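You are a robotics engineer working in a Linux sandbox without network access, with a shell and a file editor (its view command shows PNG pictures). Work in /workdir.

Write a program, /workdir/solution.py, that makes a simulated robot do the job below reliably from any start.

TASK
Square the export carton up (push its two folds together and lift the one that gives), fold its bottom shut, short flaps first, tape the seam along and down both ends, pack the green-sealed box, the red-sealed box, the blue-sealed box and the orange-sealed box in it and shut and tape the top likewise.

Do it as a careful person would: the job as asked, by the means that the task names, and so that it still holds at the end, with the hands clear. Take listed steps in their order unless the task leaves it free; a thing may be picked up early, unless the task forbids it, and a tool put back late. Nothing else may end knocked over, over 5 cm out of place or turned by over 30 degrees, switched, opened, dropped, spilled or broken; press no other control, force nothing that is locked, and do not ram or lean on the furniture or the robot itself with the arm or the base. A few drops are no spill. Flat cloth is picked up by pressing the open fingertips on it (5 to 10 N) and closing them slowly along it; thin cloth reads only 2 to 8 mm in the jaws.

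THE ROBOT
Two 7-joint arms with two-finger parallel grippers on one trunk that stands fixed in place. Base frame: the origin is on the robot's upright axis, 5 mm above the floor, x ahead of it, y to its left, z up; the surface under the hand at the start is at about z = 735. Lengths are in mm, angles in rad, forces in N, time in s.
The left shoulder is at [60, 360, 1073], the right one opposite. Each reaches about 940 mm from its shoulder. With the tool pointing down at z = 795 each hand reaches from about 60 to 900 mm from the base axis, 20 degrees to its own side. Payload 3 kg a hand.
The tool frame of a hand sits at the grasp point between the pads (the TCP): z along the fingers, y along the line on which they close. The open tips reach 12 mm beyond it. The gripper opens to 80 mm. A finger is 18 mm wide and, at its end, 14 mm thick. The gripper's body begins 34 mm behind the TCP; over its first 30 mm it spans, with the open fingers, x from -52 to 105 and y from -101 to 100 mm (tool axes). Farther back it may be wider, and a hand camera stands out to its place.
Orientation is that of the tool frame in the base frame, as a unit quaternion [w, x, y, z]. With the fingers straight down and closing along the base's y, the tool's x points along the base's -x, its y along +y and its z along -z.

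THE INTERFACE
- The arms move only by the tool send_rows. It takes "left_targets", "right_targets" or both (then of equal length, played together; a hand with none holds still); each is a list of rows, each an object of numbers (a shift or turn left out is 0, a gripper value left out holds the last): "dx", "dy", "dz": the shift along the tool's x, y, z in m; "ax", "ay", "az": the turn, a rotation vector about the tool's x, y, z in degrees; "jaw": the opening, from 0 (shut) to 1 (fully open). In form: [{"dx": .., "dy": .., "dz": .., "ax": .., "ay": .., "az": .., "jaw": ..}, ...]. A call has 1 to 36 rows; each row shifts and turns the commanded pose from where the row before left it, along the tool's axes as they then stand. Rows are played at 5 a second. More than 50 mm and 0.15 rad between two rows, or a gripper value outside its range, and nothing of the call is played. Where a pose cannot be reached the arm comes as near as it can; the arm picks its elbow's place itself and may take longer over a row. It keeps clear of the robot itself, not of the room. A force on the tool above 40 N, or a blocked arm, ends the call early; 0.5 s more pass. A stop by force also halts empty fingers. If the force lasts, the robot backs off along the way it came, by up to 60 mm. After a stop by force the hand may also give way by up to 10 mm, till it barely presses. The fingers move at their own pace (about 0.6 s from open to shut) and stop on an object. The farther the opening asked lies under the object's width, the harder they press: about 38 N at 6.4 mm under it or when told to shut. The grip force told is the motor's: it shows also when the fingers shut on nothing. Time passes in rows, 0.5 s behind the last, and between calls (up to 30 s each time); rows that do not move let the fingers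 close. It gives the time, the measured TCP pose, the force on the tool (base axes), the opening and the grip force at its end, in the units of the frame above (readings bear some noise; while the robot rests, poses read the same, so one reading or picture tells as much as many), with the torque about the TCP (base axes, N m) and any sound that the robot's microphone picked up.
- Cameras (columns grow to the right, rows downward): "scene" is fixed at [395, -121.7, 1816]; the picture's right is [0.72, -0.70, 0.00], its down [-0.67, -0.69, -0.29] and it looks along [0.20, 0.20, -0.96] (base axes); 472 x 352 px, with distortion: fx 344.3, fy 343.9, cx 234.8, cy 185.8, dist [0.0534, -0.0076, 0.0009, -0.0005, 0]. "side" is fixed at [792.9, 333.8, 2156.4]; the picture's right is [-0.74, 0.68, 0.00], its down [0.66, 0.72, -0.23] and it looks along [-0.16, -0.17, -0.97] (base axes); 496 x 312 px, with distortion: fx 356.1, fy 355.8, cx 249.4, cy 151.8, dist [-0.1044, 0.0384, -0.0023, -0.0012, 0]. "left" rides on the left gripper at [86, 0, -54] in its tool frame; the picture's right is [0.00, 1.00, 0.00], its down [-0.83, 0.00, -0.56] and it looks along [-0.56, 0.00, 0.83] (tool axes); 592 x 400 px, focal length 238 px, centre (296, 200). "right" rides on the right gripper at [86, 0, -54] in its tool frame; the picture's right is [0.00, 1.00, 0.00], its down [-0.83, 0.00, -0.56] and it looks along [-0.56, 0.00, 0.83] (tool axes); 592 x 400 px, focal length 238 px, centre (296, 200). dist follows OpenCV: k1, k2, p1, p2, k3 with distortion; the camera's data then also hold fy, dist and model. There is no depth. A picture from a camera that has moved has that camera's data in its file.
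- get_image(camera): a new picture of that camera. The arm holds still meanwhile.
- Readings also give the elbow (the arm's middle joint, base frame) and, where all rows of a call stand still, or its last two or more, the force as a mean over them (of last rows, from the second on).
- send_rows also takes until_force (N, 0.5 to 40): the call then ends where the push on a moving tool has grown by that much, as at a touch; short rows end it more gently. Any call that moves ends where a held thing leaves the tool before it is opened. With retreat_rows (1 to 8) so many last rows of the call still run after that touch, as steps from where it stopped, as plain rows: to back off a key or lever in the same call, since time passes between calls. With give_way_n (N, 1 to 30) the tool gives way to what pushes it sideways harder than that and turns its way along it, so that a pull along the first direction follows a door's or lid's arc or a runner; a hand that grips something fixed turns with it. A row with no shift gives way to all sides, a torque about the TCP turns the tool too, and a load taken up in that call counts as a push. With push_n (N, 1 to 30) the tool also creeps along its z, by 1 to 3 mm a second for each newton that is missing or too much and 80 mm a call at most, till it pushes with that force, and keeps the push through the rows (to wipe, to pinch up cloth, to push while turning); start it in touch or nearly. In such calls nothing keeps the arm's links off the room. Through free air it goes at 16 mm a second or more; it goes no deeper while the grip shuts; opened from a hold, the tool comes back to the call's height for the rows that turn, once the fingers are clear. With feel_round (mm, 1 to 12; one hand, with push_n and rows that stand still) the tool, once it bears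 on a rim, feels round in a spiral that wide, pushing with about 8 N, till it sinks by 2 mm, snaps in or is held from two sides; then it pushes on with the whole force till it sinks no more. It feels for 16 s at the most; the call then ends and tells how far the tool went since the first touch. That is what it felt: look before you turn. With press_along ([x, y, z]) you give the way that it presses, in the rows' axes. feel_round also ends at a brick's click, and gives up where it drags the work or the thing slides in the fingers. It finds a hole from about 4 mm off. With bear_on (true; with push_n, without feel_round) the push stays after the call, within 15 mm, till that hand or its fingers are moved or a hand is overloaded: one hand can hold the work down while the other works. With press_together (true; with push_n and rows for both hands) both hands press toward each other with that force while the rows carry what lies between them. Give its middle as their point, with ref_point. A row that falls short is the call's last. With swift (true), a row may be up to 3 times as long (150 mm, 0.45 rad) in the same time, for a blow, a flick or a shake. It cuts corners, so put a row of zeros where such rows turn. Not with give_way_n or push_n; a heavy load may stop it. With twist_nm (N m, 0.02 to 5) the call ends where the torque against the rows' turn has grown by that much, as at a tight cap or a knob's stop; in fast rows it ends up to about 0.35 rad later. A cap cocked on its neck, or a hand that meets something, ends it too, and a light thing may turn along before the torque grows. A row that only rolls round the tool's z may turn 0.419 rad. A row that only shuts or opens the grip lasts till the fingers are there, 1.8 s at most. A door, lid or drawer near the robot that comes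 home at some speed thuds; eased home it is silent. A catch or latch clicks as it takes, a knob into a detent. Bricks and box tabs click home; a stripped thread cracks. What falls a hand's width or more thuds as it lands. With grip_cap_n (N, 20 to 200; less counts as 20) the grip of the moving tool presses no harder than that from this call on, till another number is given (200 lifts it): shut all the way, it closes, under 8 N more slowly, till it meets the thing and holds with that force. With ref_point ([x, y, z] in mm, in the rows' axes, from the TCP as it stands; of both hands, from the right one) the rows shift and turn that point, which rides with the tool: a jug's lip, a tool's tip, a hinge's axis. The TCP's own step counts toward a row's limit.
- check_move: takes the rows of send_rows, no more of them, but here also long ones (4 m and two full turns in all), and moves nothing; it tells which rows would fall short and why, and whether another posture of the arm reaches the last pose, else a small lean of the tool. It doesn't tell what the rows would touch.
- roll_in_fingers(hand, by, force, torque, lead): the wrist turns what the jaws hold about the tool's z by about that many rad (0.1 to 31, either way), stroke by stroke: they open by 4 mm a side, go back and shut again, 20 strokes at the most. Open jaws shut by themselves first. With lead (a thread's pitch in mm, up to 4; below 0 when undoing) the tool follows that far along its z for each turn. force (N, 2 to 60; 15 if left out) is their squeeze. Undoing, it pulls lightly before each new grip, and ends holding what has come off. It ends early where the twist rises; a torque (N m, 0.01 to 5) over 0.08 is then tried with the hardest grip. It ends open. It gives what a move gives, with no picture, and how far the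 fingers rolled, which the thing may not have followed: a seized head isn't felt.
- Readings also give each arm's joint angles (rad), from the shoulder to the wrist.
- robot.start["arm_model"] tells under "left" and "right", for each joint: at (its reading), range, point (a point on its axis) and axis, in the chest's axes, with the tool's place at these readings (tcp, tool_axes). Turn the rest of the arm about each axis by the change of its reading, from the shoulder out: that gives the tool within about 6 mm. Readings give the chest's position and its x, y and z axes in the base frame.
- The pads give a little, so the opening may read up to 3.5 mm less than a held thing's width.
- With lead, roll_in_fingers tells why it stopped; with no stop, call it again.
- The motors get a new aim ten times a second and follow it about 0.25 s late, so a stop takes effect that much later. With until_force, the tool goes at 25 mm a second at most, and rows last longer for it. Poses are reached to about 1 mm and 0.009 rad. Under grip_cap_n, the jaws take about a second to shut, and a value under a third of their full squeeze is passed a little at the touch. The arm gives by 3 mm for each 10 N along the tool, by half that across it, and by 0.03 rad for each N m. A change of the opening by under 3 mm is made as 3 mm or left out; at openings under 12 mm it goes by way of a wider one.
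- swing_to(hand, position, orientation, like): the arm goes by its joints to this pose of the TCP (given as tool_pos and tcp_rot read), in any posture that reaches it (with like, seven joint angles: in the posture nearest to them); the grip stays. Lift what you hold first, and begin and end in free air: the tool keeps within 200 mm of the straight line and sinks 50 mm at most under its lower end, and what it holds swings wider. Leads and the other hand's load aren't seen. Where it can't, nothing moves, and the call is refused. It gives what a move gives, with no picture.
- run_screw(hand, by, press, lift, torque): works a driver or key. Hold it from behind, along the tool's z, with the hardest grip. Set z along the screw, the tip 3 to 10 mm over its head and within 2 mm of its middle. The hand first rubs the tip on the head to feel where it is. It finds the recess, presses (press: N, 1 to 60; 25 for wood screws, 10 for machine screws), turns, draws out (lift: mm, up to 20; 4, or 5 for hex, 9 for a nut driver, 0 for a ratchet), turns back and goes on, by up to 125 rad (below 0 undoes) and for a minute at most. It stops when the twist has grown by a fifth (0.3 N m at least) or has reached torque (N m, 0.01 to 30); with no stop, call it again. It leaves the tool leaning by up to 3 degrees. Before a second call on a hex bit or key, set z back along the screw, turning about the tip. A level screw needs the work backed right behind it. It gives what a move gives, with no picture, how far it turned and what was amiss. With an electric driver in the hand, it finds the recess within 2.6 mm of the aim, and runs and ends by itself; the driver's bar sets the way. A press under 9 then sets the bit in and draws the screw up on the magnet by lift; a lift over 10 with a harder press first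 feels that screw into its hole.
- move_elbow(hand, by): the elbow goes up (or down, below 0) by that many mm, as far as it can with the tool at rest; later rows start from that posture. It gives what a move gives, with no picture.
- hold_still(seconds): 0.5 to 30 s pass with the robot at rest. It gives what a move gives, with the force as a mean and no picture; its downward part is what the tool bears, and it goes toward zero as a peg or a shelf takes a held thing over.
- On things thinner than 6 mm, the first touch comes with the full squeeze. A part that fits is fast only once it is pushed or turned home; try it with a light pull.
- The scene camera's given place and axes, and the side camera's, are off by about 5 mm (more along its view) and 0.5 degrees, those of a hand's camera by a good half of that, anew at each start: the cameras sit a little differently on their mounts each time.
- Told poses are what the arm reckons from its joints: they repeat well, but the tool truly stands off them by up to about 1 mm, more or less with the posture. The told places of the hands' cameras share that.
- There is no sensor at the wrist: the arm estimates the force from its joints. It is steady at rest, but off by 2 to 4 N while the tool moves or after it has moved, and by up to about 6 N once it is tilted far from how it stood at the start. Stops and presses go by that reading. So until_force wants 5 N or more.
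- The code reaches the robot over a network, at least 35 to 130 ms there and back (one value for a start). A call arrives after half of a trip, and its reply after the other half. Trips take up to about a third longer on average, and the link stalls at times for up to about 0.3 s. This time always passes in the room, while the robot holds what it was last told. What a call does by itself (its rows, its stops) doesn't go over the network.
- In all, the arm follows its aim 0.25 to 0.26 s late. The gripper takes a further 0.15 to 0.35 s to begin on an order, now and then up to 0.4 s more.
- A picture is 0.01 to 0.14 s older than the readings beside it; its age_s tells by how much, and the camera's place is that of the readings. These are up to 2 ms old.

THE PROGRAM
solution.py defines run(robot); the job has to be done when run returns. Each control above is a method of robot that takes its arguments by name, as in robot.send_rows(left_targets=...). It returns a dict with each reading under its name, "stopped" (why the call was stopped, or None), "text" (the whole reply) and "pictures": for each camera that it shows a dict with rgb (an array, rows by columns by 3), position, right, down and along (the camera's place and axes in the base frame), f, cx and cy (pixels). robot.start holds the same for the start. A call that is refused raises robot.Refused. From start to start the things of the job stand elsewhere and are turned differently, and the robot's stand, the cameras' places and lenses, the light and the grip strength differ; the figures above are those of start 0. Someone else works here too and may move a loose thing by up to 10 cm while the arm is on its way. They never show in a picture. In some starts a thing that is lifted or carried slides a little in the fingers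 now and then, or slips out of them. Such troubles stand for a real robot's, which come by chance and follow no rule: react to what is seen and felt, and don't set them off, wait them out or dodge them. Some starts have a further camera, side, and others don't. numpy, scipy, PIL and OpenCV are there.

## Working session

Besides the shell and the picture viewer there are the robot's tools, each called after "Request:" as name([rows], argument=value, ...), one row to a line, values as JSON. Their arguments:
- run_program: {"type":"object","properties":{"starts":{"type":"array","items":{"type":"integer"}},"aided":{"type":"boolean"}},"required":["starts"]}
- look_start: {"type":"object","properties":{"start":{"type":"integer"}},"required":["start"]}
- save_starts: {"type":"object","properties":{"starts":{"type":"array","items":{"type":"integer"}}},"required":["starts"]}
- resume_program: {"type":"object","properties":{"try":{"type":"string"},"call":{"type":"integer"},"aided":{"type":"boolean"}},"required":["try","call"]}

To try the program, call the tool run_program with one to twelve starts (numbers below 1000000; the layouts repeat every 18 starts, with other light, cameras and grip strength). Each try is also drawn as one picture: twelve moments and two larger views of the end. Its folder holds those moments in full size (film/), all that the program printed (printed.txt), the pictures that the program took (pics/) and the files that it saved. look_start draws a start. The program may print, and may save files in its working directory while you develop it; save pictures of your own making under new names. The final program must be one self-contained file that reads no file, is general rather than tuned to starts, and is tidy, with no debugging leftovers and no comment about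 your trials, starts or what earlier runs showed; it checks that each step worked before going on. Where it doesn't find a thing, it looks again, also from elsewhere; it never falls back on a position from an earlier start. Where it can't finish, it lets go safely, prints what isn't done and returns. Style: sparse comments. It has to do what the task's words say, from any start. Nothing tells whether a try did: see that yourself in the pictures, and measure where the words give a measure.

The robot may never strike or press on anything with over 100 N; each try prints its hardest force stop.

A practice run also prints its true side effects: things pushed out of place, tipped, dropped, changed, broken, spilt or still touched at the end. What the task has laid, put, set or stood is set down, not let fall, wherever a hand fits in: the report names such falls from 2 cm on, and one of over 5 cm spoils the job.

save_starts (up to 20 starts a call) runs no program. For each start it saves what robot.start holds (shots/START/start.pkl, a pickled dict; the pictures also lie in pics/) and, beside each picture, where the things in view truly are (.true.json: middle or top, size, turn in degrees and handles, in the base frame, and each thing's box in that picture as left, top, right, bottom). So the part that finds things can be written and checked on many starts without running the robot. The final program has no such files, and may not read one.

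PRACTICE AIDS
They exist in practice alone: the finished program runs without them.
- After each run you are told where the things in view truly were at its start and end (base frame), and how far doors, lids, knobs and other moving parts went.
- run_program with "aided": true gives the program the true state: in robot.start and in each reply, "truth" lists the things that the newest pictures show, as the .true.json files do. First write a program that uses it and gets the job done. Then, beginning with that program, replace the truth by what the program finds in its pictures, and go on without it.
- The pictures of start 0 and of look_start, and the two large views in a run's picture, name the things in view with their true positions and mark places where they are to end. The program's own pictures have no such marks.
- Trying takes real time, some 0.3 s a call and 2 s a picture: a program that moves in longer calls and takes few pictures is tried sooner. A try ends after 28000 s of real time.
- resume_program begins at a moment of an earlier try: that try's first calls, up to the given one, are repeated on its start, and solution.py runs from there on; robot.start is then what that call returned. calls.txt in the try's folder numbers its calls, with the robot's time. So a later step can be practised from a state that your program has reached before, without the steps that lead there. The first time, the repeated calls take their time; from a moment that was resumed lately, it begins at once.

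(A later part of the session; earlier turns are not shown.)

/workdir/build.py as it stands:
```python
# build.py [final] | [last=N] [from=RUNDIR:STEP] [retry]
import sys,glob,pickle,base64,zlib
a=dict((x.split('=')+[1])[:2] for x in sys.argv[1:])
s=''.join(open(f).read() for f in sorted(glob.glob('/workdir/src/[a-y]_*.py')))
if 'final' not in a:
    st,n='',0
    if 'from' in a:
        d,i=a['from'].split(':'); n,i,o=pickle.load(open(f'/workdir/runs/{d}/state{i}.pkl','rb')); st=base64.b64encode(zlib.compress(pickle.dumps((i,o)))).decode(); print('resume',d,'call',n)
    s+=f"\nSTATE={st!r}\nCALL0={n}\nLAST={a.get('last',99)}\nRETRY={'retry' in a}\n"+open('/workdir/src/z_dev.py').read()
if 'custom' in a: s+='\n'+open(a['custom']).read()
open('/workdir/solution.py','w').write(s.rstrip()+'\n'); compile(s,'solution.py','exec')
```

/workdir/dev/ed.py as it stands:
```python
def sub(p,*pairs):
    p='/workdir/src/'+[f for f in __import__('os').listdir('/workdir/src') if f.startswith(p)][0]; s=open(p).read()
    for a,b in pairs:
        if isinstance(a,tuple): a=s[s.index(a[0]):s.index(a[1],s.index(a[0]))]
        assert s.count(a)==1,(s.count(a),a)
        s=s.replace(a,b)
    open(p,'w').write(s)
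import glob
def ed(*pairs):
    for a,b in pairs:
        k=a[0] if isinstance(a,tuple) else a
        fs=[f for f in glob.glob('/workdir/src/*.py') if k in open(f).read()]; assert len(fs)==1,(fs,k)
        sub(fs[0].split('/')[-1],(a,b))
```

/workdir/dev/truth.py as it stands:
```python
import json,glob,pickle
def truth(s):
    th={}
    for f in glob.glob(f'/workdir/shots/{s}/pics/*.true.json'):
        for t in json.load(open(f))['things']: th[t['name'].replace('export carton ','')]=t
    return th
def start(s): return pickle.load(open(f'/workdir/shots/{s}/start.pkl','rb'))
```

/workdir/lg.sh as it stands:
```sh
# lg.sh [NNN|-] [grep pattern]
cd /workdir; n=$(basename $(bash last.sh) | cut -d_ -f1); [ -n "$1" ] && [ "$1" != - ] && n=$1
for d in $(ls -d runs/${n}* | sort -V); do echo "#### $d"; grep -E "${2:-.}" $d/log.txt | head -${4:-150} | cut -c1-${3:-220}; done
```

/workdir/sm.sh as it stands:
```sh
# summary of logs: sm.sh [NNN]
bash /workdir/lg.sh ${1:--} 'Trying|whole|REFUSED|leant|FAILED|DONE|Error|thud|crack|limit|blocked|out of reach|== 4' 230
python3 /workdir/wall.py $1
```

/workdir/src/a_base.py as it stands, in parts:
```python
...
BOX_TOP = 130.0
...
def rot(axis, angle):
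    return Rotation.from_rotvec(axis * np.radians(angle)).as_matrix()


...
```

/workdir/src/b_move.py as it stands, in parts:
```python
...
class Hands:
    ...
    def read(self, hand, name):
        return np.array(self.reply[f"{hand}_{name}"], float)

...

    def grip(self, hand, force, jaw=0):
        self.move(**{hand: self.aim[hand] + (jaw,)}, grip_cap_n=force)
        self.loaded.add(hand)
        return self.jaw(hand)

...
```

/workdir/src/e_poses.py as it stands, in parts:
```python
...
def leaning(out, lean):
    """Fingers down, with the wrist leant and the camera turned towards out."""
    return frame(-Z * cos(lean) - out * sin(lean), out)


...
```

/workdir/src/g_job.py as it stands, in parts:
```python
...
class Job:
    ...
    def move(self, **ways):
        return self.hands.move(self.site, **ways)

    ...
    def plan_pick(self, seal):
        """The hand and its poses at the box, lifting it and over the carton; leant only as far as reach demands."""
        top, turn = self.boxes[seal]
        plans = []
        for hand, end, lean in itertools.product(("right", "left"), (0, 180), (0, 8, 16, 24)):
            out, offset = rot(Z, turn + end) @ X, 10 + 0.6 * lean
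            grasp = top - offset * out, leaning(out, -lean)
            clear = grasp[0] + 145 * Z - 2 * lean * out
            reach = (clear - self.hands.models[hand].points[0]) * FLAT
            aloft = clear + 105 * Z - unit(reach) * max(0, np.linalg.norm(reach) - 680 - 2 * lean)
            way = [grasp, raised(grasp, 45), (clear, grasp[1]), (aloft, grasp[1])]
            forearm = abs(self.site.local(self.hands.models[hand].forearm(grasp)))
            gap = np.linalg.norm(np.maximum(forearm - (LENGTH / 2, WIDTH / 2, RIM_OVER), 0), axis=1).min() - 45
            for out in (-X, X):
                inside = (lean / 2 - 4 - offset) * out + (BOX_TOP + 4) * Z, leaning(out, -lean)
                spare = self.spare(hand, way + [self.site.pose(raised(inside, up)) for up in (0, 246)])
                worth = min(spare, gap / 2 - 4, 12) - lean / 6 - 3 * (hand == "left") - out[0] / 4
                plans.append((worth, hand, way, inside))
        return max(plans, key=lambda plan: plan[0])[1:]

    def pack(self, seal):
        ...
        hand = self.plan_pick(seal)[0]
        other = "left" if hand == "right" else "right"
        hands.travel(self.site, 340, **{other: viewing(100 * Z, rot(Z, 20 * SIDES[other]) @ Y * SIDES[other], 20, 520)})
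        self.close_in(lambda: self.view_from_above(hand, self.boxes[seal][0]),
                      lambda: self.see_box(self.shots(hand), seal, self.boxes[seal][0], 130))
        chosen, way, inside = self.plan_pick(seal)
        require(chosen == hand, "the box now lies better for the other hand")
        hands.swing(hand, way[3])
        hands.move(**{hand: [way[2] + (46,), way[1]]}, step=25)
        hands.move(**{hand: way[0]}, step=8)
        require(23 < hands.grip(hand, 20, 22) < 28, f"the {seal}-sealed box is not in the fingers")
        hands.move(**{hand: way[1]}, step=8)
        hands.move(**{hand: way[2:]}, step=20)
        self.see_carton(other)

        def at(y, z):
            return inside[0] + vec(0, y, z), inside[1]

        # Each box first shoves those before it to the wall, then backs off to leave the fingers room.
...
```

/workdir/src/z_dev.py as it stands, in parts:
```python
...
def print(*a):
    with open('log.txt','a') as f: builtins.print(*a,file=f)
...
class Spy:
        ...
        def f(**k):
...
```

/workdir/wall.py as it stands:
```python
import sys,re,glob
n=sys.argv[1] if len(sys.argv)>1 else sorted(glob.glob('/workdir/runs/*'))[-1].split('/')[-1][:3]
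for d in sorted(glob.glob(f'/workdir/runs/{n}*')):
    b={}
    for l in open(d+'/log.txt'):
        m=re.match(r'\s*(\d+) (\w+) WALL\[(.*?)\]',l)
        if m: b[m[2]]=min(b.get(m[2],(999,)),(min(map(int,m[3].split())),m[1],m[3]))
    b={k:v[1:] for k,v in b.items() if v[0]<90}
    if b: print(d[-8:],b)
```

Request:
save_starts(starts=[21,28,30,100,101,102,103,104,105,106,107,108,109,110,111,112,113,114,115,116])

```text
shots/21: start.pkl, pics/000_scene.true.json, pics/000_right.true.json, pics/000_left.true.json, pics/000_side.true.json
shots/28: start.pkl, pics/000_scene.true.json, pics/000_right.true.json, pics/000_left.true.json, pics/000_side.true.json
shots/30: start.pkl, pics/000_scene.true.json, pics/000_right.true.json, pics/000_left.true.json, pics/000_side.true.json
shots/100: start.pkl, pics/000_scene.true.json, pics/000_right.true.json, pics/000_left.true.json, pics/000_side.true.json
shots/101: start.pkl, pics/000_scene.true.json, pics/000_right.true.json, pics/000_left.true.json, pics/000_side.true.json
shots/102: start.pkl, pics/000_scene.true.json, pics/000_right.true.json, pics/000_left.true.json, pics/000_side.true.json
shots/103: start.pkl, pics/000_scene.true.json, pics/000_right.true.json, pics/000_left.true.json, pics/000_side.true.json
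shots/104: start.pkl, pics/000_scene.true.json, pics/000_right.true.json, pics/000_left.true.json, pics/000_side.true.json
shots/105: start.pkl, pics/000_scene.true.json, pics/000_right.true.json, pics/000_left.true.json, pics/000_side.true.json
shots/106: start.pkl, pics/000_scene.true.json, pics/000_right.true.json, pics/000_left.true.json, pics/000_side.true.json
shots/107: start.pkl, pics/000_scene.true.json, pics/000_right.true.json, pics/000_left.true.json, pics/000_side.true.json
shots/108: start.pkl, pics/000_scene.true.json, pics/000_right.true.json, pics/000_left.true.json, pics/000_side.true.json
shots/109: start.pkl, pics/000_scene.true.json, pics/000_right.true.json, pics/000_left.true.json, pics/000_side.true.json
shots/110: start.pkl, pics/000_scene.true.json, pics/000_right.true.json, pics/000_left.true.json, pics/000_side.true.json
shots/111: start.pkl, pics/000_scene.true.json, pics/000_right.true.json, pics/000_left.true.json, pics/000_side.true.json
shots/112: start.pkl, pics/000_scene.true.json, pics/000_right.true.json, pics/000_left.true.json, pics/000_side.true.json
shots/113: start.pkl, pics/000_scene.true.json, pics/000_right.true.json, pics/000_left.true.json, pics/000_side.true.json
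shots/114: start.pkl, pics/000_scene.true.json, pics/000_right.true.json, pics/000_left.true.json, pics/000_side.true.json
shots/115: start.pkl, pics/000_scene.true.json, pics/000_right.true.json, pics/000_left.true.json, pics/000_side.true.json
shots/116: start.pkl, pics/000_scene.true.json, pics/000_right.true.json, pics/000_left.true.json, pics/000_side.true.json
```

```bash
cd /workdir && cat > dev/t9.py <<'EOF'
import sys,os; sys.path.insert(0,'/workdir/dev')
from truth import truth
import numpy as np
for s in sorted(map(int,os.listdir('/workdir/shots')),key=lambda s:(s%18,s)):
    t=truth(s); f=lambda n:(t[n].get('centre') or t[n].get('pivot'))[:2]+[t[n].get('yaw')] if n in t else None
    print(s%18,s,'stand',f('ribbed foam stand'),'gun',f('red tape gun'),'carton',f('export carton'))
EOF
python3 dev/t9.py
```

```text
0 0 stand [649.0, -178.0, 87.0] gun [667.0, 492.0, 3.0] carton None
0 108 stand [649.0, -178.0, 87.0] gun None carton None
1 1 stand [722.0, -19.0, -170.0] gun None carton None
1 109 stand None gun None carton None
2 2 stand [468.0, -188.0, -74.0] gun None carton None
2 110 stand [468.0, -188.0, -74.0] gun [575.0, 516.0, -12.0] carton None
3 3 stand [732.0, -169.0, -39.0] gun [629.0, 495.0, 15.0] carton None
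3 21 stand [633.0, -181.0, -39.0] gun [529.0, 484.0, 15.0] carton None
3 111 stand [633.0, -181.0, -39.0] gun None carton None
4 4 stand [652.0, -270.0, 34.0] gun None carton None
4 112 stand [652.0, -270.0, 34.0] gun None carton None
5 5 stand [594.0, -214.0, 147.0] gun None carton None
5 113 stand [640.0, -268.0, 147.0] gun None carton None
6 6 stand None gun [819.0, 391.0, -1.0] carton None
6 114 stand None gun [819.0, 391.0, -1.0] carton None
7 7 stand [599.0, -260.0, 103.0] gun [573.0, 388.0, 17.0] carton None
7 115 stand [599.0, -260.0, 103.0] gun [573.0, 388.0, 17.0] carton None
8 8 stand [680.0, -169.0, 167.0] gun None carton None
8 116 stand [680.0, -169.0, 167.0] gun None carton None
9 9 stand None gun None carton None
10 10 stand [638.0, -142.0, -148.0] gun None carton None
10 28 stand None gun None carton None
10 100 stand [638.0, -142.0, -148.0] gun None carton None
11 11 stand [619.0, -124.0, -149.0] gun None carton None
11 101 stand [619.0, -124.0, -149.0] gun None carton None
12 12 stand None gun None carton None
12 30 stand [771.0, -135.0, 12.0] gun None carton None
12 102 stand None gun [662.0, 577.0, 7.0] carton None
13 13 stand [594.0, -140.0, 15.0] gun [791.0, 467.0, 18.0] carton None
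13 103 stand [594.0, -140.0, 15.0] gun None carton None
14 14 stand [708.0, -230.0, -9.0] gun None carton None
14 104 stand None gun None carton None
15 15 stand [565.0, -239.0, 180.0] gun [762.0, 443.0, 3.0] carton None
15 105 stand [565.0, -239.0, 180.0] gun None carton None
16 16 stand [653.0, -186.0, -71.0] gun None carton None
16 106 stand [653.0, -186.0, -71.0] gun [637.0, 465.0, -7.0] carton None
17 17 stand [577.0, -276.0, -175.0] gun None carton None
17 107 stand [577.0, -276.0, -175.0] gun None carton None
```

```bash
cd /workdir && cat > /tmp/e.py <<'EOF'
exec(open('/workdir/dev/ed.py').read())
ed(("            out, offset = rot(Z, turn + end) @ X, 10 + 0.6 * lean\n            grasp = top - offset * out, leaning(out, -lean)",
    "            out, offset, depth = rot(Z, turn + end) @ X, 10 + 0.6 * lean, max(0, 8 - lean / 2)\n            grasp = top - offset * out - depth * Z, leaning(out, -lean)"),
   ("(BOX_TOP + 4) * Z, leaning(out, -lean)","(BOX_TOP + 4 - depth) * Z, leaning(out, -lean)"),
   ("hands.grip(hand, 20, 22)","hands.grip(hand, 20)"),
   ("[way[2] + (46,), way[1]]}, step=25)","[way[2] + (46,), way[1]]}, step=15)"),
   ("    def grip(self, hand, force, jaw=0):\n        self.move(**{hand: self.aim[hand] + (jaw,)}","    def grip(self, hand, force):\n        self.move(**{hand: self.aim[hand] + (0,)}"))
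EOF
python3 /tmp/e.py; grep -n "\.grip(" src/*.py | cut -c1-150; python3 build.py retry; sed -i "s/'carton',f('export carton'))/'carton',f('left wall') or f('back wall') or f('front top flap'))/" dev/t9.py
```

```text
src/g_job.py:299:        require(2 < hands.grip("left", 20) < 6, "the flap is not in the fingers")
src/g_job.py:417:        require(abs(hands.grip("left", 200) - 22) < 3, "the gun's handle is not in the fingers")
src/g_job.py:658:        require(23 < hands.grip(hand, 20) < 28, f"the {seal}-sealed box is not in the fingers")
```

Request:
save_starts(starts=[117,118,119,120,121,122,123,124,125,126,127,128,129,130,131,132,133,134,135,136])

```text
shots/117: start.pkl, pics/000_scene.true.json, pics/000_right.true.json, pics/000_left.true.json, pics/000_side.true.json
shots/118: start.pkl, pics/000_scene.true.json, pics/000_right.true.json, pics/000_left.true.json, pics/000_side.true.json
shots/119: start.pkl, pics/000_scene.true.json, pics/000_right.true.json, pics/000_left.true.json, pics/000_side.true.json
shots/120: start.pkl, pics/000_scene.true.json, pics/000_right.true.json, pics/000_left.true.json, pics/000_side.true.json
shots/121: start.pkl, pics/000_scene.true.json, pics/000_right.true.json, pics/000_left.true.json, pics/000_side.true.json
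shots/122: start.pkl, pics/000_scene.true.json, pics/000_right.true.json, pics/000_left.true.json, pics/000_side.true.json
shots/123: start.pkl, pics/000_scene.true.json, pics/000_right.true.json, pics/000_left.true.json, pics/000_side.true.json
shots/124: start.pkl, pics/000_scene.true.json, pics/000_right.true.json, pics/000_left.true.json, pics/000_side.true.json
shots/125: start.pkl, pics/000_scene.true.json, pics/000_right.true.json, pics/000_left.true.json, pics/000_side.true.json
shots/126: start.pkl, pics/000_scene.true.json, pics/000_right.true.json, pics/000_left.true.json, pics/000_side.true.json
shots/127: start.pkl, pics/000_scene.true.json, pics/000_right.true.json, pics/000_left.true.json, pics/000_side.true.json
shots/128: start.pkl, pics/000_scene.true.json, pics/000_right.true.json, pics/000_left.true.json, pics/000_side.true.json
shots/129: start.pkl, pics/000_scene.true.json, pics/000_right.true.json, pics/000_left.true.json, pics/000_side.true.json
shots/130: start.pkl, pics/000_scene.true.json, pics/000_right.true.json, pics/000_left.true.json, pics/000_side.true.json
shots/131: start.pkl, pics/000_scene.true.json, pics/000_right.true.json, pics/000_left.true.json, pics/000_side.true.json
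shots/132: start.pkl, pics/000_scene.true.json, pics/000_right.true.json, pics/000_left.true.json, pics/000_side.true.json
shots/133: start.pkl, pics/000_scene.true.json, pics/000_right.true.json, pics/000_left.true.json, pics/000_side.true.json
shots/134: start.pkl, pics/000_scene.true.json, pics/000_right.true.json, pics/000_left.true.json, pics/000_side.true.json
shots/135: start.pkl, pics/000_scene.true.json, pics/000_right.true.json, pics/000_left.true.json, pics/000_side.true.json
shots/136: start.pkl, pics/000_scene.true.json, pics/000_right.true.json, pics/000_left.true.json, pics/000_side.true.json
```

Request:
save_starts(starts=[137,138,139,140,141,142,143,144,145,146,147,148,149,150,151,152,153,154,155,156])

```text
shots/137: start.pkl, pics/000_scene.true.json, pics/000_right.true.json, pics/000_left.true.json, pics/000_side.true.json
shots/138: start.pkl, pics/000_scene.true.json, pics/000_right.true.json, pics/000_left.true.json, pics/000_side.true.json
shots/139: start.pkl, pics/000_scene.true.json, pics/000_right.true.json, pics/000_left.true.json, pics/000_side.true.json
shots/140: start.pkl, pics/000_scene.true.json, pics/000_right.true.json, pics/000_left.true.json, pics/000_side.true.json
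shots/141: start.pkl, pics/000_scene.true.json, pics/000_right.true.json, pics/000_left.true.json, pics/000_side.true.json
shots/142: start.pkl, pics/000_scene.true.json, pics/000_right.true.json, pics/000_left.true.json, pics/000_side.true.json
shots/143: start.pkl, pics/000_scene.true.json, pics/000_right.true.json, pics/000_left.true.json, pics/000_side.true.json
shots/144: start.pkl, pics/000_scene.true.json, pics/000_right.true.json, pics/000_left.true.json, pics/000_side.true.json
shots/145: start.pkl, pics/000_scene.true.json, pics/000_right.true.json, pics/000_left.true.json, pics/000_side.true.json
shots/146: start.pkl, pics/000_scene.true.json, pics/000_right.true.json, pics/000_left.true.json, pics/000_side.true.json
shots/147: start.pkl, pics/000_scene.true.json, pics/000_right.true.json, pics/000_left.true.json, pics/000_side.true.json
shots/148: start.pkl, pics/000_scene.true.json, pics/000_right.true.json, pics/000_left.true.json, pics/000_side.true.json
shots/149: start.pkl, pics/000_scene.true.json, pics/000_right.true.json, pics/000_left.true.json, pics/000_side.true.json
shots/150: start.pkl, pics/000_scene.true.json, pics/000_right.true.json, pics/000_left.true.json, pics/000_side.true.json
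shots/151: start.pkl, pics/000_scene.true.json, pics/000_right.true.json, pics/000_left.true.json, pics/000_side.true.json
shots/152: start.pkl, pics/000_scene.true.json, pics/000_right.true.json, pics/000_left.true.json, pics/000_side.true.json
shots/153: start.pkl, pics/000_scene.true.json, pics/000_right.true.json, pics/000_left.true.json, pics/000_side.true.json
shots/154: start.pkl, pics/000_scene.true.json, pics/000_right.true.json, pics/000_left.true.json, pics/000_side.true.json
shots/155: start.pkl, pics/000_scene.true.json, pics/000_right.true.json, pics/000_left.true.json, pics/000_side.true.json
shots/156: start.pkl, pics/000_scene.true.json, pics/000_right.true.json, pics/000_left.true.json, pics/000_side.true.json
```

```bash
cd /workdir && cat > dev/t9.py <<'EOF'
import sys,os; sys.path.insert(0,'/workdir/dev')
from truth import truth
import numpy as np
for L in range(18):
    ss=[s for s in sorted(map(int,os.listdir('/workdir/shots'))) if s%18==L]; T={s:{n:np.array((v.get('centre') or v.get('pivot') or [np.nan]*3)[:2]) for n,v in truth(s).items()} for s in ss}
    o=[]
    for s in ss[1:]:
        d=[T[s][n]-T[L][n] for n in T[s] if n in T[L]]
        m=np.nanmedian(d,axis=0) if d else [np.nan]*2
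        o.append(f'{s}'+('' if np.hypot(*m)<5 else f'({m[0]:.0f},{m[1]:.0f})'))
    print(L,*o)
EOF
python3 dev/t9.py
```

```text
0 108 126 144
1 109 127 145
2 110 128 146
3 21(-99,-12) 111(-99,-12) 129(-99,-12) 147(-99,-12)
4 112 130 148
5 113(45,-54) 131(45,-54) 149
6 114 132 150
7 115 133 151
8 116 134 152
9 117(44,-55) 135 153(44,-55)
10 28(153,-38) 100 118 136 154
11 101 119 137 155
12 30(-3,100) 102(-3,100) 120(-3,100) 138(-3,100) 156(-3,100)
13 103 121 139
14 104 122 140
15 105 123 141
16 106 124 142
17 107 125 143
```

Request:
run_program(starts=[10,56,21,113,117,28,30], aided=true)

```text
start 10: the program ran to its end; ended at 1094 s after 526 calls; force stops 0; side effects: none; picture: runs/112_start10/film.png
truly, at the start (base frame, mm): green-sealed box middle [592.0, -68.0, 803.0], turned -148.0 degrees; export carton inside top [525.0, 267.0, 814.0], turned -149.0 degrees; red-sealed box middle [621.0, -118.0, 803.0], turned -148.0 degrees; blue-sealed box middle [654.0, -166.0, 803.0], turned -148.0 degrees; orange-sealed box middle [683.0, -216.0, 803.0], turned -148.0 degrees; ribbed foam stand middle [638.0, -142.0, 753.0], turned -148.0 degrees; export carton back wall middle [432.0, 130.0, 747.0], turned to 178.0 degrees (shut 90.0, open 0.0); export carton back bottom flap middle [374.0, 228.0, 747.0], turned to 0.0 degrees (shut 90.0, open 0.0); export carton left bottom flap middle [530.0, 317.0, 744.0], turned to 0.0 degrees (shut 90.0, open 0.0); export carton left wall middle [587.0, 223.0, 744.0], turned to 2.0 degrees (shut 90.0, open 0.0); export carton front bottom flap middle [502.0, 305.0, 738.0], turned to 0.0 degrees (shut 90.0, open 0.0); export carton left top flap middle [643.0, 129.0, 744.0], turned to 0.0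 degrees (shut 90.0, open 0.0); export carton back top flap middle [491.0, 33.0, 747.0], turned to 0.0 degrees (shut 90.0, open 0.0); export carton front top flap middle [620.0, 110.0, 738.0], turned to 0.0 degrees (shut 90.0, open 0.0)
truly, at the end (base frame, mm): export carton middle [484.0, 85.0, 813.0], turned 173.0 degrees; green-sealed box middle [505.0, 209.0, 806.0], turned -7.0 degrees; export carton inside top [493.0, 161.0, 744.0], turned 173.0 degrees; red-sealed box middle [502.0, 184.0, 806.0], turned -7.0 degrees; blue-sealed box middle [499.0, 159.0, 806.0], turned -7.0 degrees; orange-sealed box middle [495.0, 116.0, 806.0], turned 172.0 degrees; export carton back top flap middle [496.0, 200.0, 889.0], turned to 90.2 degrees (shut 90.0, open 0.0); export carton front top flap middle [488.0, 123.0, 889.0], turned to 90.2 degrees (shut 90.0, open 0.0); export carton right top flap middle [424.0, 170.0, 885.0], turned to 89.9 degrees (shut 90.0, open 0.0); export carton left top flap middle [560.0, 152.0, 885.0], turned to 89.9 degrees (shut 90.0, open 0.0); export carton back wall middle [501.0, 237.0, 813.0], turned to 90.8 degrees (shut 90.0, open 0.0); export carton right wall middle [386.0, 174.0, 813.0], turned to 89.2 degrees (shut 90.0, open 0.0); export carton left wall middle [598.0, 148.0, 813.0], turned to 89.2 degrees (shut 90.0, open 0.0); export carton back bottom flap middle [496.0, 200.0, 738.0], turned to 90.0 degrees (shut 90.0, open 0.0); export carton front bottom flap middle [488.0, 123.0, 738.0], turned to 90.0 degrees (shut 90.0, open 0.0); export carton left bottom flap middle [560.0, 152.0, 741.0], turned to 89.7 degrees (shut 90.0, open 0.0)
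truly, parts that move: export carton back wall turns from 90 (shut) to 0 (open) degrees: 178 at the start, 45 to 178 on the way, 90.8 at the end; export carton back bottom flap turns from 90 (shut) to 0 (open) degrees: 0 at the start, -91.5 to 90.3 on the way, 90 at the end; export carton left bottom flap turns from 90 (shut) to 0 (open) degrees: 0 at the start, 0 to 144.8 on the way, 89.7 at the end; export carton left wall turns from 90 (shut) to 0 (open) degrees: 2 at the start, 2 to 135 on the way, 89.2 at the end; export carton front bottom flap turns from 90 (shut) to 0 (open) degrees: 0 at the start, -90.6 to 90.3 on the way, 90 at the end; export carton left top flap turns from 90 (shut) to 0 (open) degrees: 0 at the start, 0 to 94.2 on the way, 89.9 at the end; export carton back top flap turns from 90 (shut) to 0 (open) degrees: 0 at the start, -91.7 to 90.3 on the way, 90.2 at the end; export carton front top flap turns from 90 (shut) to 0 (open) degrees: 0 at the start, -90.8 to 90.3 on the way, 90.2 at the end

start 56: the program ran to its end; ended at 1018 s after 501 calls; force stops 1, the hardest at 40 N; side effects: none; picture: runs/112_start56/film.png
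truly, at the start (base frame, mm): green-sealed box middle [384.0, -212.0, 797.0], turned -74.0 degrees; export carton inside top [536.0, 274.0, 809.0], turned -86.0 degrees; red-sealed box middle [440.0, -198.0, 797.0], turned -74.0 degrees; blue-sealed box middle [495.0, -180.0, 797.0], turned -74.0 degrees; orange-sealed box middle [552.0, -166.0, 797.0], turned -74.0 degrees; ribbed foam stand middle [468.0, -188.0, 747.0], turned -74.0 degrees; export carton back bottom flap middle [501.0, 122.0, 741.0], turned to 0.0 degrees (shut 90.0, open 0.0); export carton back wall middle [614.0, 129.0, 741.0], turned to 178.0 degrees (shut 90.0, open 0.0); export carton right bottom flap middle [507.0, 92.0, 734.0], turned to -0.0 degrees (shut 90.0, open 0.0); export carton front bottom flap middle [492.0, 271.0, 732.0], turned to 0.0 degrees (shut 90.0, open 0.0); export carton left bottom flap middle [494.0, 301.0, 738.0], turned to 0.0 degrees (shut 90.0, open 0.0); export carton right wall middle [616.0, 98.0, 734.0], turned to 2.0 degrees (shut 90.0, open 0.0); export carton left wall middle [603.0, 308.0, 738.0], turned to 2.0 degrees (shut 90.0, open 0.0); export carton back top flap middle [728.0, 136.0, 741.0], turned to 0.0 degrees (shut 90.0, open 0.0)
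truly, at the end (base frame, mm): export carton middle [436.0, 48.0, 807.0], turned 157.0 degrees; green-sealed box middle [490.0, 169.0, 801.0], turned 157.0 degrees; red-sealed box middle [477.0, 138.0, 801.0], turned -23.0 degrees; blue-sealed box middle [468.0, 113.0, 801.0], turned -24.0 degrees; orange-sealed box middle [451.0, 76.0, 801.0], turned -24.0 degrees; export carton back top flap middle [479.0, 155.0, 883.0], turned to 90.1 degrees (shut 90.0, open 0.0); export carton front top flap middle [451.0, 83.0, 883.0], turned to 90.2 degrees (shut 90.0, open 0.0); export carton right top flap middle [402.0, 146.0, 879.0], turned to 89.9 degrees (shut 90.0, open 0.0); export carton left top flap middle [528.0, 91.0, 879.0], turned to 89.9 degrees (shut 90.0, open 0.0); export carton back wall middle [494.0, 190.0, 807.0], turned to 91.0 degrees (shut 90.0, open 0.0); export carton right wall middle [367.0, 161.0, 807.0], turned to 89.0 degrees (shut 90.0, open 0.0); export carton left wall middle [563.0, 77.0, 807.0], turned to 89.0 degrees (shut 90.0, open 0.0); export carton back bottom flap middle [479.0, 155.0, 732.0], turned to 90.0 degrees (shut 90.0, open 0.0); export carton front bottom flap middle [451.0, 83.0, 732.0], turned to 90.0 degrees (shut 90.0, open 0.0); ribbed foam stand middle [468.0, -188.0, 747.0], turned -74.0 degrees; export carton left bottom flap middle [528.0, 91.0, 736.0], turned to 89.7 degrees (shut 90.0, open 0.0)
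truly, parts that move: export carton back bottom flap turns from 90 (shut) to 0 (open) degrees: 0 at the start, -91.7 to 90.3 on the way, 90 at the end; export carton back wall turns from 90 (shut) to 0 (open) degrees: 178 at the start, 45 to 178 on the way, 91 at the end; export carton right bottom flap turns from 90 (shut) to 0 (open) degrees: -0 at the start, -0 to 140.3 on the way, 89.8 at the end; export carton front bottom flap turns from 90 (shut) to 0 (open) degrees: 0 at the start, -91.2 to 90.3 on the way, 90 at the end; export carton left bottom flap turns from 90 (shut) to 0 (open) degrees: 0 at the start, 0 to 142.9 on the way, 89.7 at the end; export carton right wall turns from 90 (shut) to 0 (open) degrees: 2 at the start, 2 to 89.3 on the way, 89 at the end; export carton left wall turns from 90 (shut) to 0 (open) degrees: 2 at the start, 2 to 135 on the way, 89 at the end; export carton back top flap turns from 90 (shut) to 0 (open) degrees: 0 at the start, -91.4 to 90.3 on the way, 90.1 at the end

start 21: the program ran to its end; ended at 307 s after 213 calls; force stops 0; side effects: none; picture: runs/112_start21/film.png
truly, at the start (base frame, mm): green-sealed box middle [578.0, -248.0, 803.0], turned -39.0 degrees; export carton inside top [527.0, 258.0, 814.0], turned -102.0 degrees; red-sealed box middle [616.0, -204.0, 803.0], turned -39.0 degrees; blue-sealed box middle [652.0, -158.0, 803.0], turned -39.0 degrees; orange-sealed box middle [690.0, -114.0, 803.0], turned -39.0 degrees; ribbed foam stand middle [633.0, -181.0, 753.0], turned -39.0 degrees; export carton back wall middle [563.0, 97.0, 747.0], turned to 178.0 degrees (shut 90.0, open 0.0); export carton back bottom flap middle [452.0, 121.0, 747.0], turned to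 0.0 degrees (shut 90.0, open 0.0); export carton front bottom flap middle [483.0, 267.0, 738.0], turned to 0.0 degrees (shut 90.0, open 0.0); export carton left wall middle [601.0, 273.0, 744.0], turned to 2.0 degrees (shut 90.0, open 0.0); export carton left bottom flap middle [494.0, 296.0, 744.0], turned to 0.0 degrees (shut 90.0, open 0.0); export carton right wall middle [557.0, 67.0, 740.0], turned to 2.0 degrees (shut 90.0, open 0.0); export carton back top flap middle [674.0, 73.0, 747.0], turned to 0.0 degrees (shut 90.0, open 0.0); export carton left top flap middle [709.0, 250.0, 744.0], turned to 0.0 degrees (shut 90.0, open 0.0); export carton front top flap middle [706.0, 219.0, 738.0], turned to 0.0 degrees (shut 90.0, open 0.0); red tape gun middle [529.0, 484.0, 765.0], turned 15.0 degrees
truly, at the end (base frame, mm): export carton middle [395.0, 208.0, 738.0], turned -94.0 degrees; green-sealed box middle [577.0, -253.0, 803.0], turned -38.0 degrees; export carton inside top [326.0, 213.0, 814.0], turned -94.0 degrees; red-sealed box middle [614.0, -208.0, 803.0], turned -38.0 degrees; blue-sealed box middle [648.0, -161.0, 803.0], turned -38.0 degrees; orange-sealed box middle [685.0, -116.0, 803.0], turned -38.0 degrees; export carton left bottom flap middle [288.0, 246.0, 744.0], turned to 0.4 degrees (shut 90.0, open 0.0); export carton back bottom flap middle [272.0, 66.0, 746.0], turned to 0.5 degrees (shut 90.0, open 0.0); export carton front bottom flap middle [282.0, 216.0, 738.0], turned to 0.0 degrees (shut 90.0, open 0.0); export carton left wall middle [397.0, 238.0, 744.0], turned to 2.0 degrees (shut 90.0, open 0.0); export carton back wall middle [386.0, 59.0, 747.0], turned to 178.0 degrees (shut 90.0, open 0.0); export carton left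 top flap middle [507.0, 231.0, 744.0], turned to 0.0 degrees (shut 90.0, open 0.0); export carton back top flap middle [499.0, 51.0, 747.0], turned to -0.1 degrees (shut 90.0, open 0.0); export carton front top flap middle [509.0, 201.0, 738.0], turned to 0.0 degrees (shut 90.0, open 0.0)
truly, parts that move: export carton back wall turns from 90 (shut) to 0 (open) degrees: 178 at the start, 178 to 178 on the way, 178 at the end; export carton back bottom flap turns from 90 (shut) to 0 (open) degrees: 0 at the start, 0 to 0.5 on the way, 0.5 at the end; export carton front bottom flap turns from 90 (shut) to 0 (open) degrees: 0 at the start, 0 to 0 on the way, 0 at the end; export carton left wall turns from 90 (shut) to 0 (open) degrees: 2 at the start, 2 to 2 on the way, 2 at the end; export carton left bottom flap turns from 90 (shut) to 0 (open) degrees: 0 at the start, 0 to 0.4 on the way, 0.4 at the end; export carton right wall turns from 90 (shut) to 0 (open) degrees: 2 at the start, 2 to 2 on the way, 2 at the end; export carton back top flap turns from 90 (shut) to 0 (open) degrees: 0 at the start, -0.1 to 0 on the way, -0.1 at the end; export carton left top flap turns from 90 (shut) to 0 (open) degrees: 0 at the start, 0 to 0 on the way, 0 at the end

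start 113: the program ran to its end; ended at 1016 s after 506 calls; force stops 0; side effects: none; picture: runs/112_start113/film.png
truly, at the start (base frame, mm): green-sealed box middle [687.0, -195.0, 812.0], turned 147.0 degrees; export carton inside top [616.0, 227.0, 824.0], turned -100.0 degrees; red-sealed box middle [654.0, -242.0, 812.0], turned 147.0 degrees; blue-sealed box middle [624.0, -292.0, 812.0], turned 147.0 degrees; orange-sealed box middle [590.0, -339.0, 812.0], turned 147.0 degrees; ribbed foam stand middle [640.0, -268.0, 762.0], turned 147.0 degrees; export carton left wall middle [690.0, 244.0, 754.0], turned to 2.0 degrees (shut 90.0, open 0.0); export carton left bottom flap middle [582.0, 264.0, 754.0], turned to 0.0 degrees (shut 90.0, open 0.0); export carton front bottom flap middle [573.0, 235.0, 747.0], turned to 0.0 degrees (shut 90.0, open 0.0); export carton left top flap middle [798.0, 224.0, 754.0], turned to 0.0 degrees (shut 90.0, open 0.0); export carton back wall middle [658.0, 67.0, 756.0], turned to 178.0 degrees (shut 90.0, open 0.0); export carton front top flap middle [797.0, 194.0, 747.0], turned to 0.0 degrees (shut 90.0, open 0.0); export carton back bottom flap middle [546.0, 88.0, 756.0], turned to 0.0 degrees (shut 90.0, open 0.0); export carton right wall middle [652.0, 37.0, 750.0], turned to 2.0 degrees (shut 90.0, open 0.0); export carton back top flap middle [769.0, 47.0, 756.0], turned to 0.0 degrees (shut 90.0, open 0.0); export carton right bottom flap middle [544.0, 58.0, 750.0], turned to -0.0 degrees (shut 90.0, open 0.0)
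truly, at the end (base frame, mm): export carton middle [422.0, -33.0, 823.0], turned 154.0 degrees; green-sealed box middle [481.0, 86.0, 816.0], turned 154.0 degrees; red-sealed box middle [466.0, 56.0, 816.0], turned 154.0 degrees; blue-sealed box middle [453.0, 29.0, 816.0], turned 154.0 degrees; orange-sealed box middle [439.0, 1.0, 816.0], turned 154.0 degrees; export carton back top flap middle [469.0, 73.0, 898.0], turned to 90.2 degrees (shut 90.0, open 0.0); export carton front top flap middle [438.0, 2.0, 898.0], turned to 90.3 degrees (shut 90.0, open 0.0); export carton left top flap middle [515.0, 7.0, 894.0], turned to 90.0 degrees (shut 90.0, open 0.0); export carton right top flap middle [392.0, 68.0, 894.0], turned to 90.0 degrees (shut 90.0, open 0.0); export carton back wall middle [486.0, 107.0, 823.0], turned to 91.3 degrees (shut 90.0, open 0.0); export carton left wall middle [550.0, -9.0, 823.0], turned to 88.7 degrees (shut 90.0, open 0.0); export carton right wall middle [358.0, 84.0, 823.0], turned to 88.7 degrees (shut 90.0, open 0.0); export carton back bottom flap middle [469.0, 73.0, 747.0], turned to 90.0 degrees (shut 90.0, open 0.0); export carton left bottom flap middle [515.0, 7.0, 751.0], turned to 89.7 degrees (shut 90.0, open 0.0); ribbed foam stand middle [640.0, -268.0, 762.0], turned 147.0 degrees
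truly, parts that move: export carton left wall turns from 90 (shut) to 0 (open) degrees: 2 at the start, 2 to 135 on the way, 88.7 at the end; export carton left bottom flap turns from 90 (shut) to 0 (open) degrees: 0 at the start, 0 to 140.7 on the way, 89.7 at the end; export carton front bottom flap turns from 90 (shut) to 0 (open) degrees: 0 at the start, -91.6 to 90.3 on the way, 90 at the end; export carton left top flap turns from 90 (shut) to 0 (open) degrees: 0 at the start, 0 to 96.3 on the way, 90 at the end; export carton back wall turns from 90 (shut) to 0 (open) degrees: 178 at the start, 45 to 178 on the way, 91.3 at the end; export carton front top flap turns from 90 (shut) to 0 (open) degrees: 0 at the start, -91.9 to 90.3 on the way, 90.3 at the end; export carton back bottom flap turns from 90 (shut) to 0 (open) degrees: 0 at the start, -92 to 90.3 on the way, 90 at the end; export carton right wall turns from 90 (shut) to 0 (open) degrees: 2 at the start, 2 to 89.3 on the way, 88.7 at the end

start 117: the program ran to its end; ended at 1034 s after 489 calls; force stops 0; side effects: none; picture: runs/112_start117/film.png
truly, at the start (base frame, mm): green-sealed box middle [801.0, -144.0, 813.0], turned -164.0 degrees; export carton inside top [514.0, 245.0, 825.0], turned -124.0 degrees; red-sealed box middle [814.0, -200.0, 813.0], turned -164.0 degrees; blue-sealed box middle [832.0, -256.0, 813.0], turned -164.0 degrees; orange-sealed box middle [846.0, -312.0, 813.0], turned -164.0 degrees; export carton left wall middle [589.0, 231.0, 754.0], turned to 2.0 degrees (shut 90.0, open 0.0); export carton back wall middle [489.0, 81.0, 757.0], turned to 178.0 degrees (shut 90.0, open 0.0); export carton left top flap middle [680.0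, 170.0, 754.0], turned to 0.0 degrees (shut 90.0, open 0.0); export carton front top flap middle [667.0, 142.0, 748.0], turned to 0.0 degrees (shut 90.0, open 0.0); export carton back top flap middle [583.0, 18.0, 757.0], turned to 0.0 degrees (shut 90.0, open 0.0); export carton left bottom flap middle [498.0, 292.0, 754.0], turned to 0.0 degrees (shut 90.0, open 0.0); export carton right wall middle [472.0, 56.0, 751.0], turned to 2.0 degrees (shut 90.0, open 0.0); export carton front bottom flap middle [478.0, 269.0, 748.0], turned to 0.0 degrees (shut 90.0, open 0.0); export carton back bottom flap middle [394.0, 145.0, 757.0], turned to 0.0 degrees (shut 90.0, open 0.0); export carton right top flap middle [563.0, -5.0, 751.0], turned to -0.0 degrees (shut 90.0, open 0.0); export carton right bottom flap middle [380.0, 118.0, 751.0], turned to -0.0 degrees (shut 90.0, open 0.0)
truly, at the end (base frame, mm): export carton middle [499.0, -48.0, 824.0], turned 169.0 degrees; green-sealed box middle [527.0, 81.0, 817.0], turned -11.0 degrees; export carton inside top [513.0, 27.0, 754.0], turned 169.0 degrees; red-sealed box middle [521.0, 52.0, 817.0], turned -11.0 degrees; blue-sealed box middle [516.0, 28.0, 817.0], turned -11.0 degrees; orange-sealed box middle [510.0, -6.0, 817.0], turned -11.0 degrees; export carton back top flap middle [517.0, 66.0, 899.0], turned to 90.2 degrees (shut 90.0, open 0.0); export carton front top flap middle [506.0, -11.0, 899.0], turned to 90.2 degrees (shut 90.0, open 0.0); export carton right top flap middle [444.0, 41.0, 895.0], turned to 89.9 degrees (shut 90.0, open 0.0); export carton left top flap middle [579.0, 14.0, 895.0], turned to 89.9 degrees (shut 90.0, open 0.0); export carton back wall middle [524.0, 103.0, 824.0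], turned to 91.3 degrees (shut 90.0, open 0.0); export carton right wall middle [406.0, 47.0, 824.0], turned to 88.7 degrees (shut 90.0, open 0.0); export carton left wall middle [616.0, 8.0, 824.0], turned to 88.7 degrees (shut 90.0, open 0.0); export carton back bottom flap middle [517.0, 66.0, 748.0], turned to 90.0 degrees (shut 90.0, open 0.0); export carton front bottom flap middle [506.0, -11.0, 748.0], turned to 90.0 degrees (shut 90.0, open 0.0); export carton left bottom flap middle [579.0, 14.0, 752.0], turned to 89.7 degrees (shut 90.0, open 0.0)
truly, parts that move: export carton left wall turns from 90 (shut) to 0 (open) degrees: 2 at the start, 2 to 135 on the way, 88.7 at the end; export carton back wall turns from 90 (shut) to 0 (open) degrees: 178 at the start, 45 to 178 on the way, 91.3 at the end; export carton left top flap turns from 90 (shut) to 0 (open) degrees: 0 at the start, 0 to 95.2 on the way, 89.9 at the end; export carton front top flap turns from 90 (shut) to 0 (open) degrees: 0 at the start, -90.7 to 90.3 on the way, 90.2 at the end; export carton back top flap turns from 90 (shut) to 0 (open) degrees: 0 at the start, -91.2 to 90.3 on the way, 90.2 at the end; export carton left bottom flap turns from 90 (shut) to 0 (open) degrees: 0 at the start, 0 to 141.5 on the way, 89.7 at the end; export carton right wall turns from 90 (shut) to 0 (open) degrees: 2 at the start, 2 to 135 on the way, 88.7 at the end; export carton front bottom flap turns from 90 (shut) to 0 (open) degrees: 0 at the start, -91.7 to 90.3 on the way, 90 at the end

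start 28: the program ran to its end; ended at 1333 s after 648 calls; force stops 1, the hardest at 40 N; side effects: none; picture: runs/112_start28/film.png
truly, at the start (base frame, mm): green-sealed box middle [745.0, -106.0, 816.0], turned -148.0 degrees; export carton inside top [678.0, 229.0, 828.0], turned -149.0 degrees; red-sealed box middle [774.0, -156.0, 816.0], turned -148.0 degrees; blue-sealed box middle [807.0, -204.0, 816.0], turned -148.0 degrees; orange-sealed box middle [836.0, -254.0, 816.0], turned -148.0 degrees; export carton back bottom flap middle [527.0, 190.0, 760.0], turned to 0.0 degrees (shut 90.0, open 0.0); export carton right bottom flap middle [503.0, 171.0, 754.0], turned to -0.0 degrees (shut 90.0, open 0.0); export carton front bottom flap middle [656.0, 267.0, 751.0], turned to 0.0 degrees (shut 90.0, open 0.0); export carton left bottom flap middle [684.0, 279.0, 757.0], turned to 0.0 degrees (shut 90.0, open 0.0); export carton back wall middle [586.0, 92.0, 760.0], turned to 178.0 degrees (shut 90.0, open 0.0); export carton right wall middle [560.0, 77.0, 754.0], turned to 2.0 degrees (shut 90.0, open 0.0); export carton left wall middle [740.0, 185.0, 757.0], turned to 2.0 degrees (shut 90.0, open 0.0); export carton back top flap middle [644.0, -5.0, 760.0], turned to 0.0 degrees (shut 90.0, open 0.0); export carton right top flap middle [616.0, -18.0, 754.0], turned to -0.0 degrees (shut 90.0, open 0.0); export carton front top flap middle [773.0, 72.0, 751.0], turned to 0.0 degrees (shut 90.0, open 0.0); export carton left top flap middle [797.0, 90.0, 757.0], turned to 0.0 degrees (shut 90.0, open 0.0)
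truly, at the end (base frame, mm): export carton middle [507.0, 22.0, 827.0], turned 166.0 degrees; green-sealed box middle [544.0, 151.0, 820.0], turned -13.0 degrees; export carton inside top [526.0, 97.0, 757.0], turned 166.0 degrees; red-sealed box middle [537.0, 117.0, 820.0], turned -13.0 degrees; blue-sealed box middle [528.0, 91.0, 820.0], turned 167.0 degrees; orange-sealed box middle [523.0, 52.0, 820.0], turned -14.0 degrees; export carton back top flap middle [533.0, 135.0, 902.0], turned to 90.1 degrees (shut 90.0, open 0.0); export carton front top flap middle [517.0, 60.0, 902.0], turned to 90.2 degrees (shut 90.0, open 0.0); export carton right top flap middle [458.0, 114.0, 898.0], turned to 89.9 degrees (shut 90.0, open 0.0); export carton left top flap middle [591.0, 81.0, 898.0], turned to 89.9 degrees (shut 90.0, open 0.0); export carton back wall middle [542.0, 172.0, 827.0], turned to 91.0 degrees (shut 90.0, open 0.0); export carton right wall middle [421.0, 123.0, 827.0], turned to 89.0 degrees (shut 90.0, open 0.0); export carton left wall middle [628.0, 72.0, 827.0], turned to 89.0 degrees (shut 90.0, open 0.0); export carton back bottom flap middle [533.0, 135.0, 751.0], turned to 90.0 degrees (shut 90.0, open 0.0); export carton front bottom flap middle [517.0, 60.0, 751.0], turned to 90.0 degrees (shut 90.0, open 0.0); export carton left bottom flap middle [591.0, 81.0, 755.0], turned to 89.7 degrees (shut 90.0, open 0.0)
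truly, parts that move: export carton back bottom flap turns from 90 (shut) to 0 (open) degrees: 0 at the start, -91.9 to 90.3 on the way, 90 at the end; export carton right bottom flap turns from 90 (shut) to 0 (open) degrees: -0 at the start, -0 to 141 on the way, 89.7 at the end; export carton front bottom flap turns from 90 (shut) to 0 (open) degrees: 0 at the start, -90.6 to 90.3 on the way, 90 at the end; export carton left bottom flap turns from 90 (shut) to 0 (open) degrees: 0 at the start, 0 to 141.8 on the way, 89.7 at the end; export carton back wall turns from 90 (shut) to 0 (open) degrees: 178 at the start, 45 to 178 on the way, 91 at the end; export carton right wall turns from 90 (shut) to 0 (open) degrees: 2 at the start, 2 to 89.2 on the way, 89 at the end; export carton left wall turns from 90 (shut) to 0 (open) degrees: 2 at the start, 2 to 135 on the way, 89 at the end; export carton back top flap turns from 90 (shut) to 0 (open) degrees: 0 at the start, -91.4 to 90.3 on the way, 90.1 at the end

start 30: the program ran to its end; ended at 1070 s after 515 calls; force stops 0; side effects: none; picture: runs/112_start30/film.png
truly, at the start (base frame, mm): green-sealed box middle [789.0, -220.0, 806.0], turned 12.0 degrees; export carton inside top [542.0, 374.0, 818.0], turned -164.0 degrees; red-sealed box middle [779.0, -163.0, 806.0], turned 12.0 degrees; blue-sealed box middle [765.0, -107.0, 806.0], turned 12.0 degrees; orange-sealed box middle [755.0, -50.0, 806.0], turned 12.0 degrees; export carton left wall middle [590.0, 315.0, 747.0], turned to 2.0 degrees (shut 90.0, open 0.0); export carton left bottom flap middle [560.0, 421.0, 747.0], turned to 0.0 degrees (shut 90.0, open 0.0); export carton back wall middle [417.0, 266.0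, 750.0], turned to 178.0 degrees (shut 90.0, open 0.0); export carton front bottom flap middle [530.0, 417.0, 741.0], turned to 0.0 degrees (shut 90.0, open 0.0); export carton back bottom flap middle [386.0, 376.0, 750.0], turned to 0.0 degrees (shut 90.0, open 0.0); export carton left top flap middle [620.0, 210.0, 747.0], turned to 0.0 degrees (shut 90.0, open 0.0); export carton front top flap middle [592.0, 198.0, 741.0], turned to 0.0 degrees (shut 90.0, open 0.0); export carton right wall middle [388.0, 258.0, 743.0], turned to 2.0 degrees (shut 90.0, open 0.0); export carton back top flap middle [448.0, 157.0, 750.0], turned to 0.0 degrees (shut 90.0, open 0.0); export carton right top flap middle [418.0, 152.0, 743.0], turned to -0.0 degrees (shut 90.0, open 0.0); ribbed foam stand middle [771.0, -135.0, 756.0], turned 12.0 degrees
truly, at the end (base frame, mm): export carton middle [454.0, 7.0, 816.0], turned 157.0 degrees; green-sealed box middle [509.0, 128.0, 810.0], turned 157.0 degrees; export carton inside top [485.0, 78.0, 747.0], turned 157.0 degrees; red-sealed box middle [497.0, 100.0, 810.0], turned 157.0 degrees; blue-sealed box middle [486.0, 78.0, 810.0], turned 157.0 degrees; orange-sealed box middle [469.0, 42.0, 810.0], turned 157.0 degrees; export carton back top flap middle [497.0, 115.0, 892.0], turned to 90.2 degrees (shut 90.0, open 0.0); export carton front top flap middle [469.0, 42.0, 892.0], turned to 90.2 degrees (shut 90.0, open 0.0); export carton right top flap middle [420.0, 106.0, 888.0], turned to 89.9 degrees (shut 90.0, open 0.0); export carton left top flap middle [546.0, 51.0, 888.0], turned to 89.9 degrees (shut 90.0, open 0.0); export carton back wall middle [512.0, 150.0, 816.0], turned to 91.3 degrees (shut 90.0, open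 0.0); export carton right wall middle [385.0, 121.0, 816.0], turned to 88.7 degrees (shut 90.0, open 0.0); export carton left wall middle [581.0, 36.0, 816.0], turned to 88.7 degrees (shut 90.0, open 0.0); export carton back bottom flap middle [497.0, 115.0, 741.0], turned to 90.0 degrees (shut 90.0, open 0.0); export carton front bottom flap middle [469.0, 42.0, 741.0], turned to 90.0 degrees (shut 90.0, open 0.0); export carton left bottom flap middle [546.0, 51.0, 745.0], turned to 89.7 degrees (shut 90.0, open 0.0)
truly, parts that move: export carton left wall turns from 90 (shut) to 0 (open) degrees: 2 at the start, 2 to 135 on the way, 88.7 at the end; export carton left bottom flap turns from 90 (shut) to 0 (open) degrees: 0 at the start, 0 to 143.4 on the way, 89.7 at the end; export carton back wall turns from 90 (shut) to 0 (open) degrees: 178 at the start, 45 to 178 on the way, 91.3 at the end; export carton front bottom flap turns from 90 (shut) to 0 (open) degrees: 0 at the start, -90.9 to 90.3 on the way, 90 at the end; export carton back bottom flap turns from 90 (shut) to 0 (open) degrees: 0 at the start, -91.6 to 90.3 on the way, 90 at the end; export carton left top flap turns from 90 (shut) to 0 (open) degrees: 0 at the start, 0 to 95 on the way, 89.9 at the end; export carton front top flap turns from 90 (shut) to 0 (open) degrees: 0 at the start, -91.1 to 90.3 on the way, 90.2 at the end; export carton right wall turns from 90 (shut) to 0 (open) degrees: 2 at the start, 2 to 135 on the way, 88.7 at the end
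```

```bash
cd /workdir && bash sm.sh | grep -v "row 1 " | cut -c1-200 | head -70
```

```text
#### runs/112_start10
== 4 square the carton up call 40 t 53.6 [495. 160. -12.]
Trying to pack the orange-sealed box: stopped in row 6 (right hand): the held thing left the tool; the commanded pose is now the measured one
DONE t 1094.4
#### runs/112_start21
== 4 square the carton up call 41 t 54.6 [465.  60. -28.]
Trying to square the carton up: the way is out of reach
Trying to square the carton up: the left hand fell short of its pose
Trying to square the carton up: the way is out of reach
Trying to square the carton up: the way is out of reach
Trying to square the carton up: the left hand fell short of its pose
Trying to square the carton up: the way is out of reach
FAILED square the carton up
#### runs/112_start28
== 4 square the carton up call 41 t 55.9 [525. 100. -12.]
Trying to pack the orange-sealed box: stopped in row 6 (right hand): the held thing left the tool; the commanded pose is now the measured one
  397 pack r F[-2 -2 3] w24.6  stopped in row 9 (right hand): the force on the tool passed its limit at 40 N (the readings are from after the stop)
  459 lay_tape swing l F[0 -1 0] w0.0 T-0.01 c[-1 0 1] yaw-0 85 86  heard: thud stopped (left hand): the held thing left the tool
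Trying to tape the top: stopped (left hand): the held thing left the tool; the commanded pose is now the measured one
  494 stand_gun_on_its_roll l F[1 0 2] w80.0  the left forearm leant on something, up to 5 N
  495 view_from_above l F[0 -1 1] w80.0  the left forearm leant on something, up to 5 N
DONE t 1332.5
#### runs/112_start30
== 4 square the carton up call 41 t 56.5 [480.  80. -24.]
DONE t 1070.1
#### runs/112_start56
== 4 square the carton up call 41 t 56.0 [465. 120. -24.]
  71 open_carton l F[-2 2 -2] w79.8 r F[1 -5 -1] w60.9 near[-140 0 9] far[183 3 106] L[-153 15] R[155 123] th41 stopped in row 23 (left hand): the force on the tool passed its limit at 40 N (the readi
DONE t 1018.4
#### runs/112_start113
== 4 square the carton up call 41 t 54.1 [450.  40. -28.]
DONE t 1015.7
#### runs/112_start117
== 4 square the carton up call 40 t 55.8 [510.  40. -12.]
DONE t 1034.2
_start21 {'overview': ('57', '65 89 258')}
```

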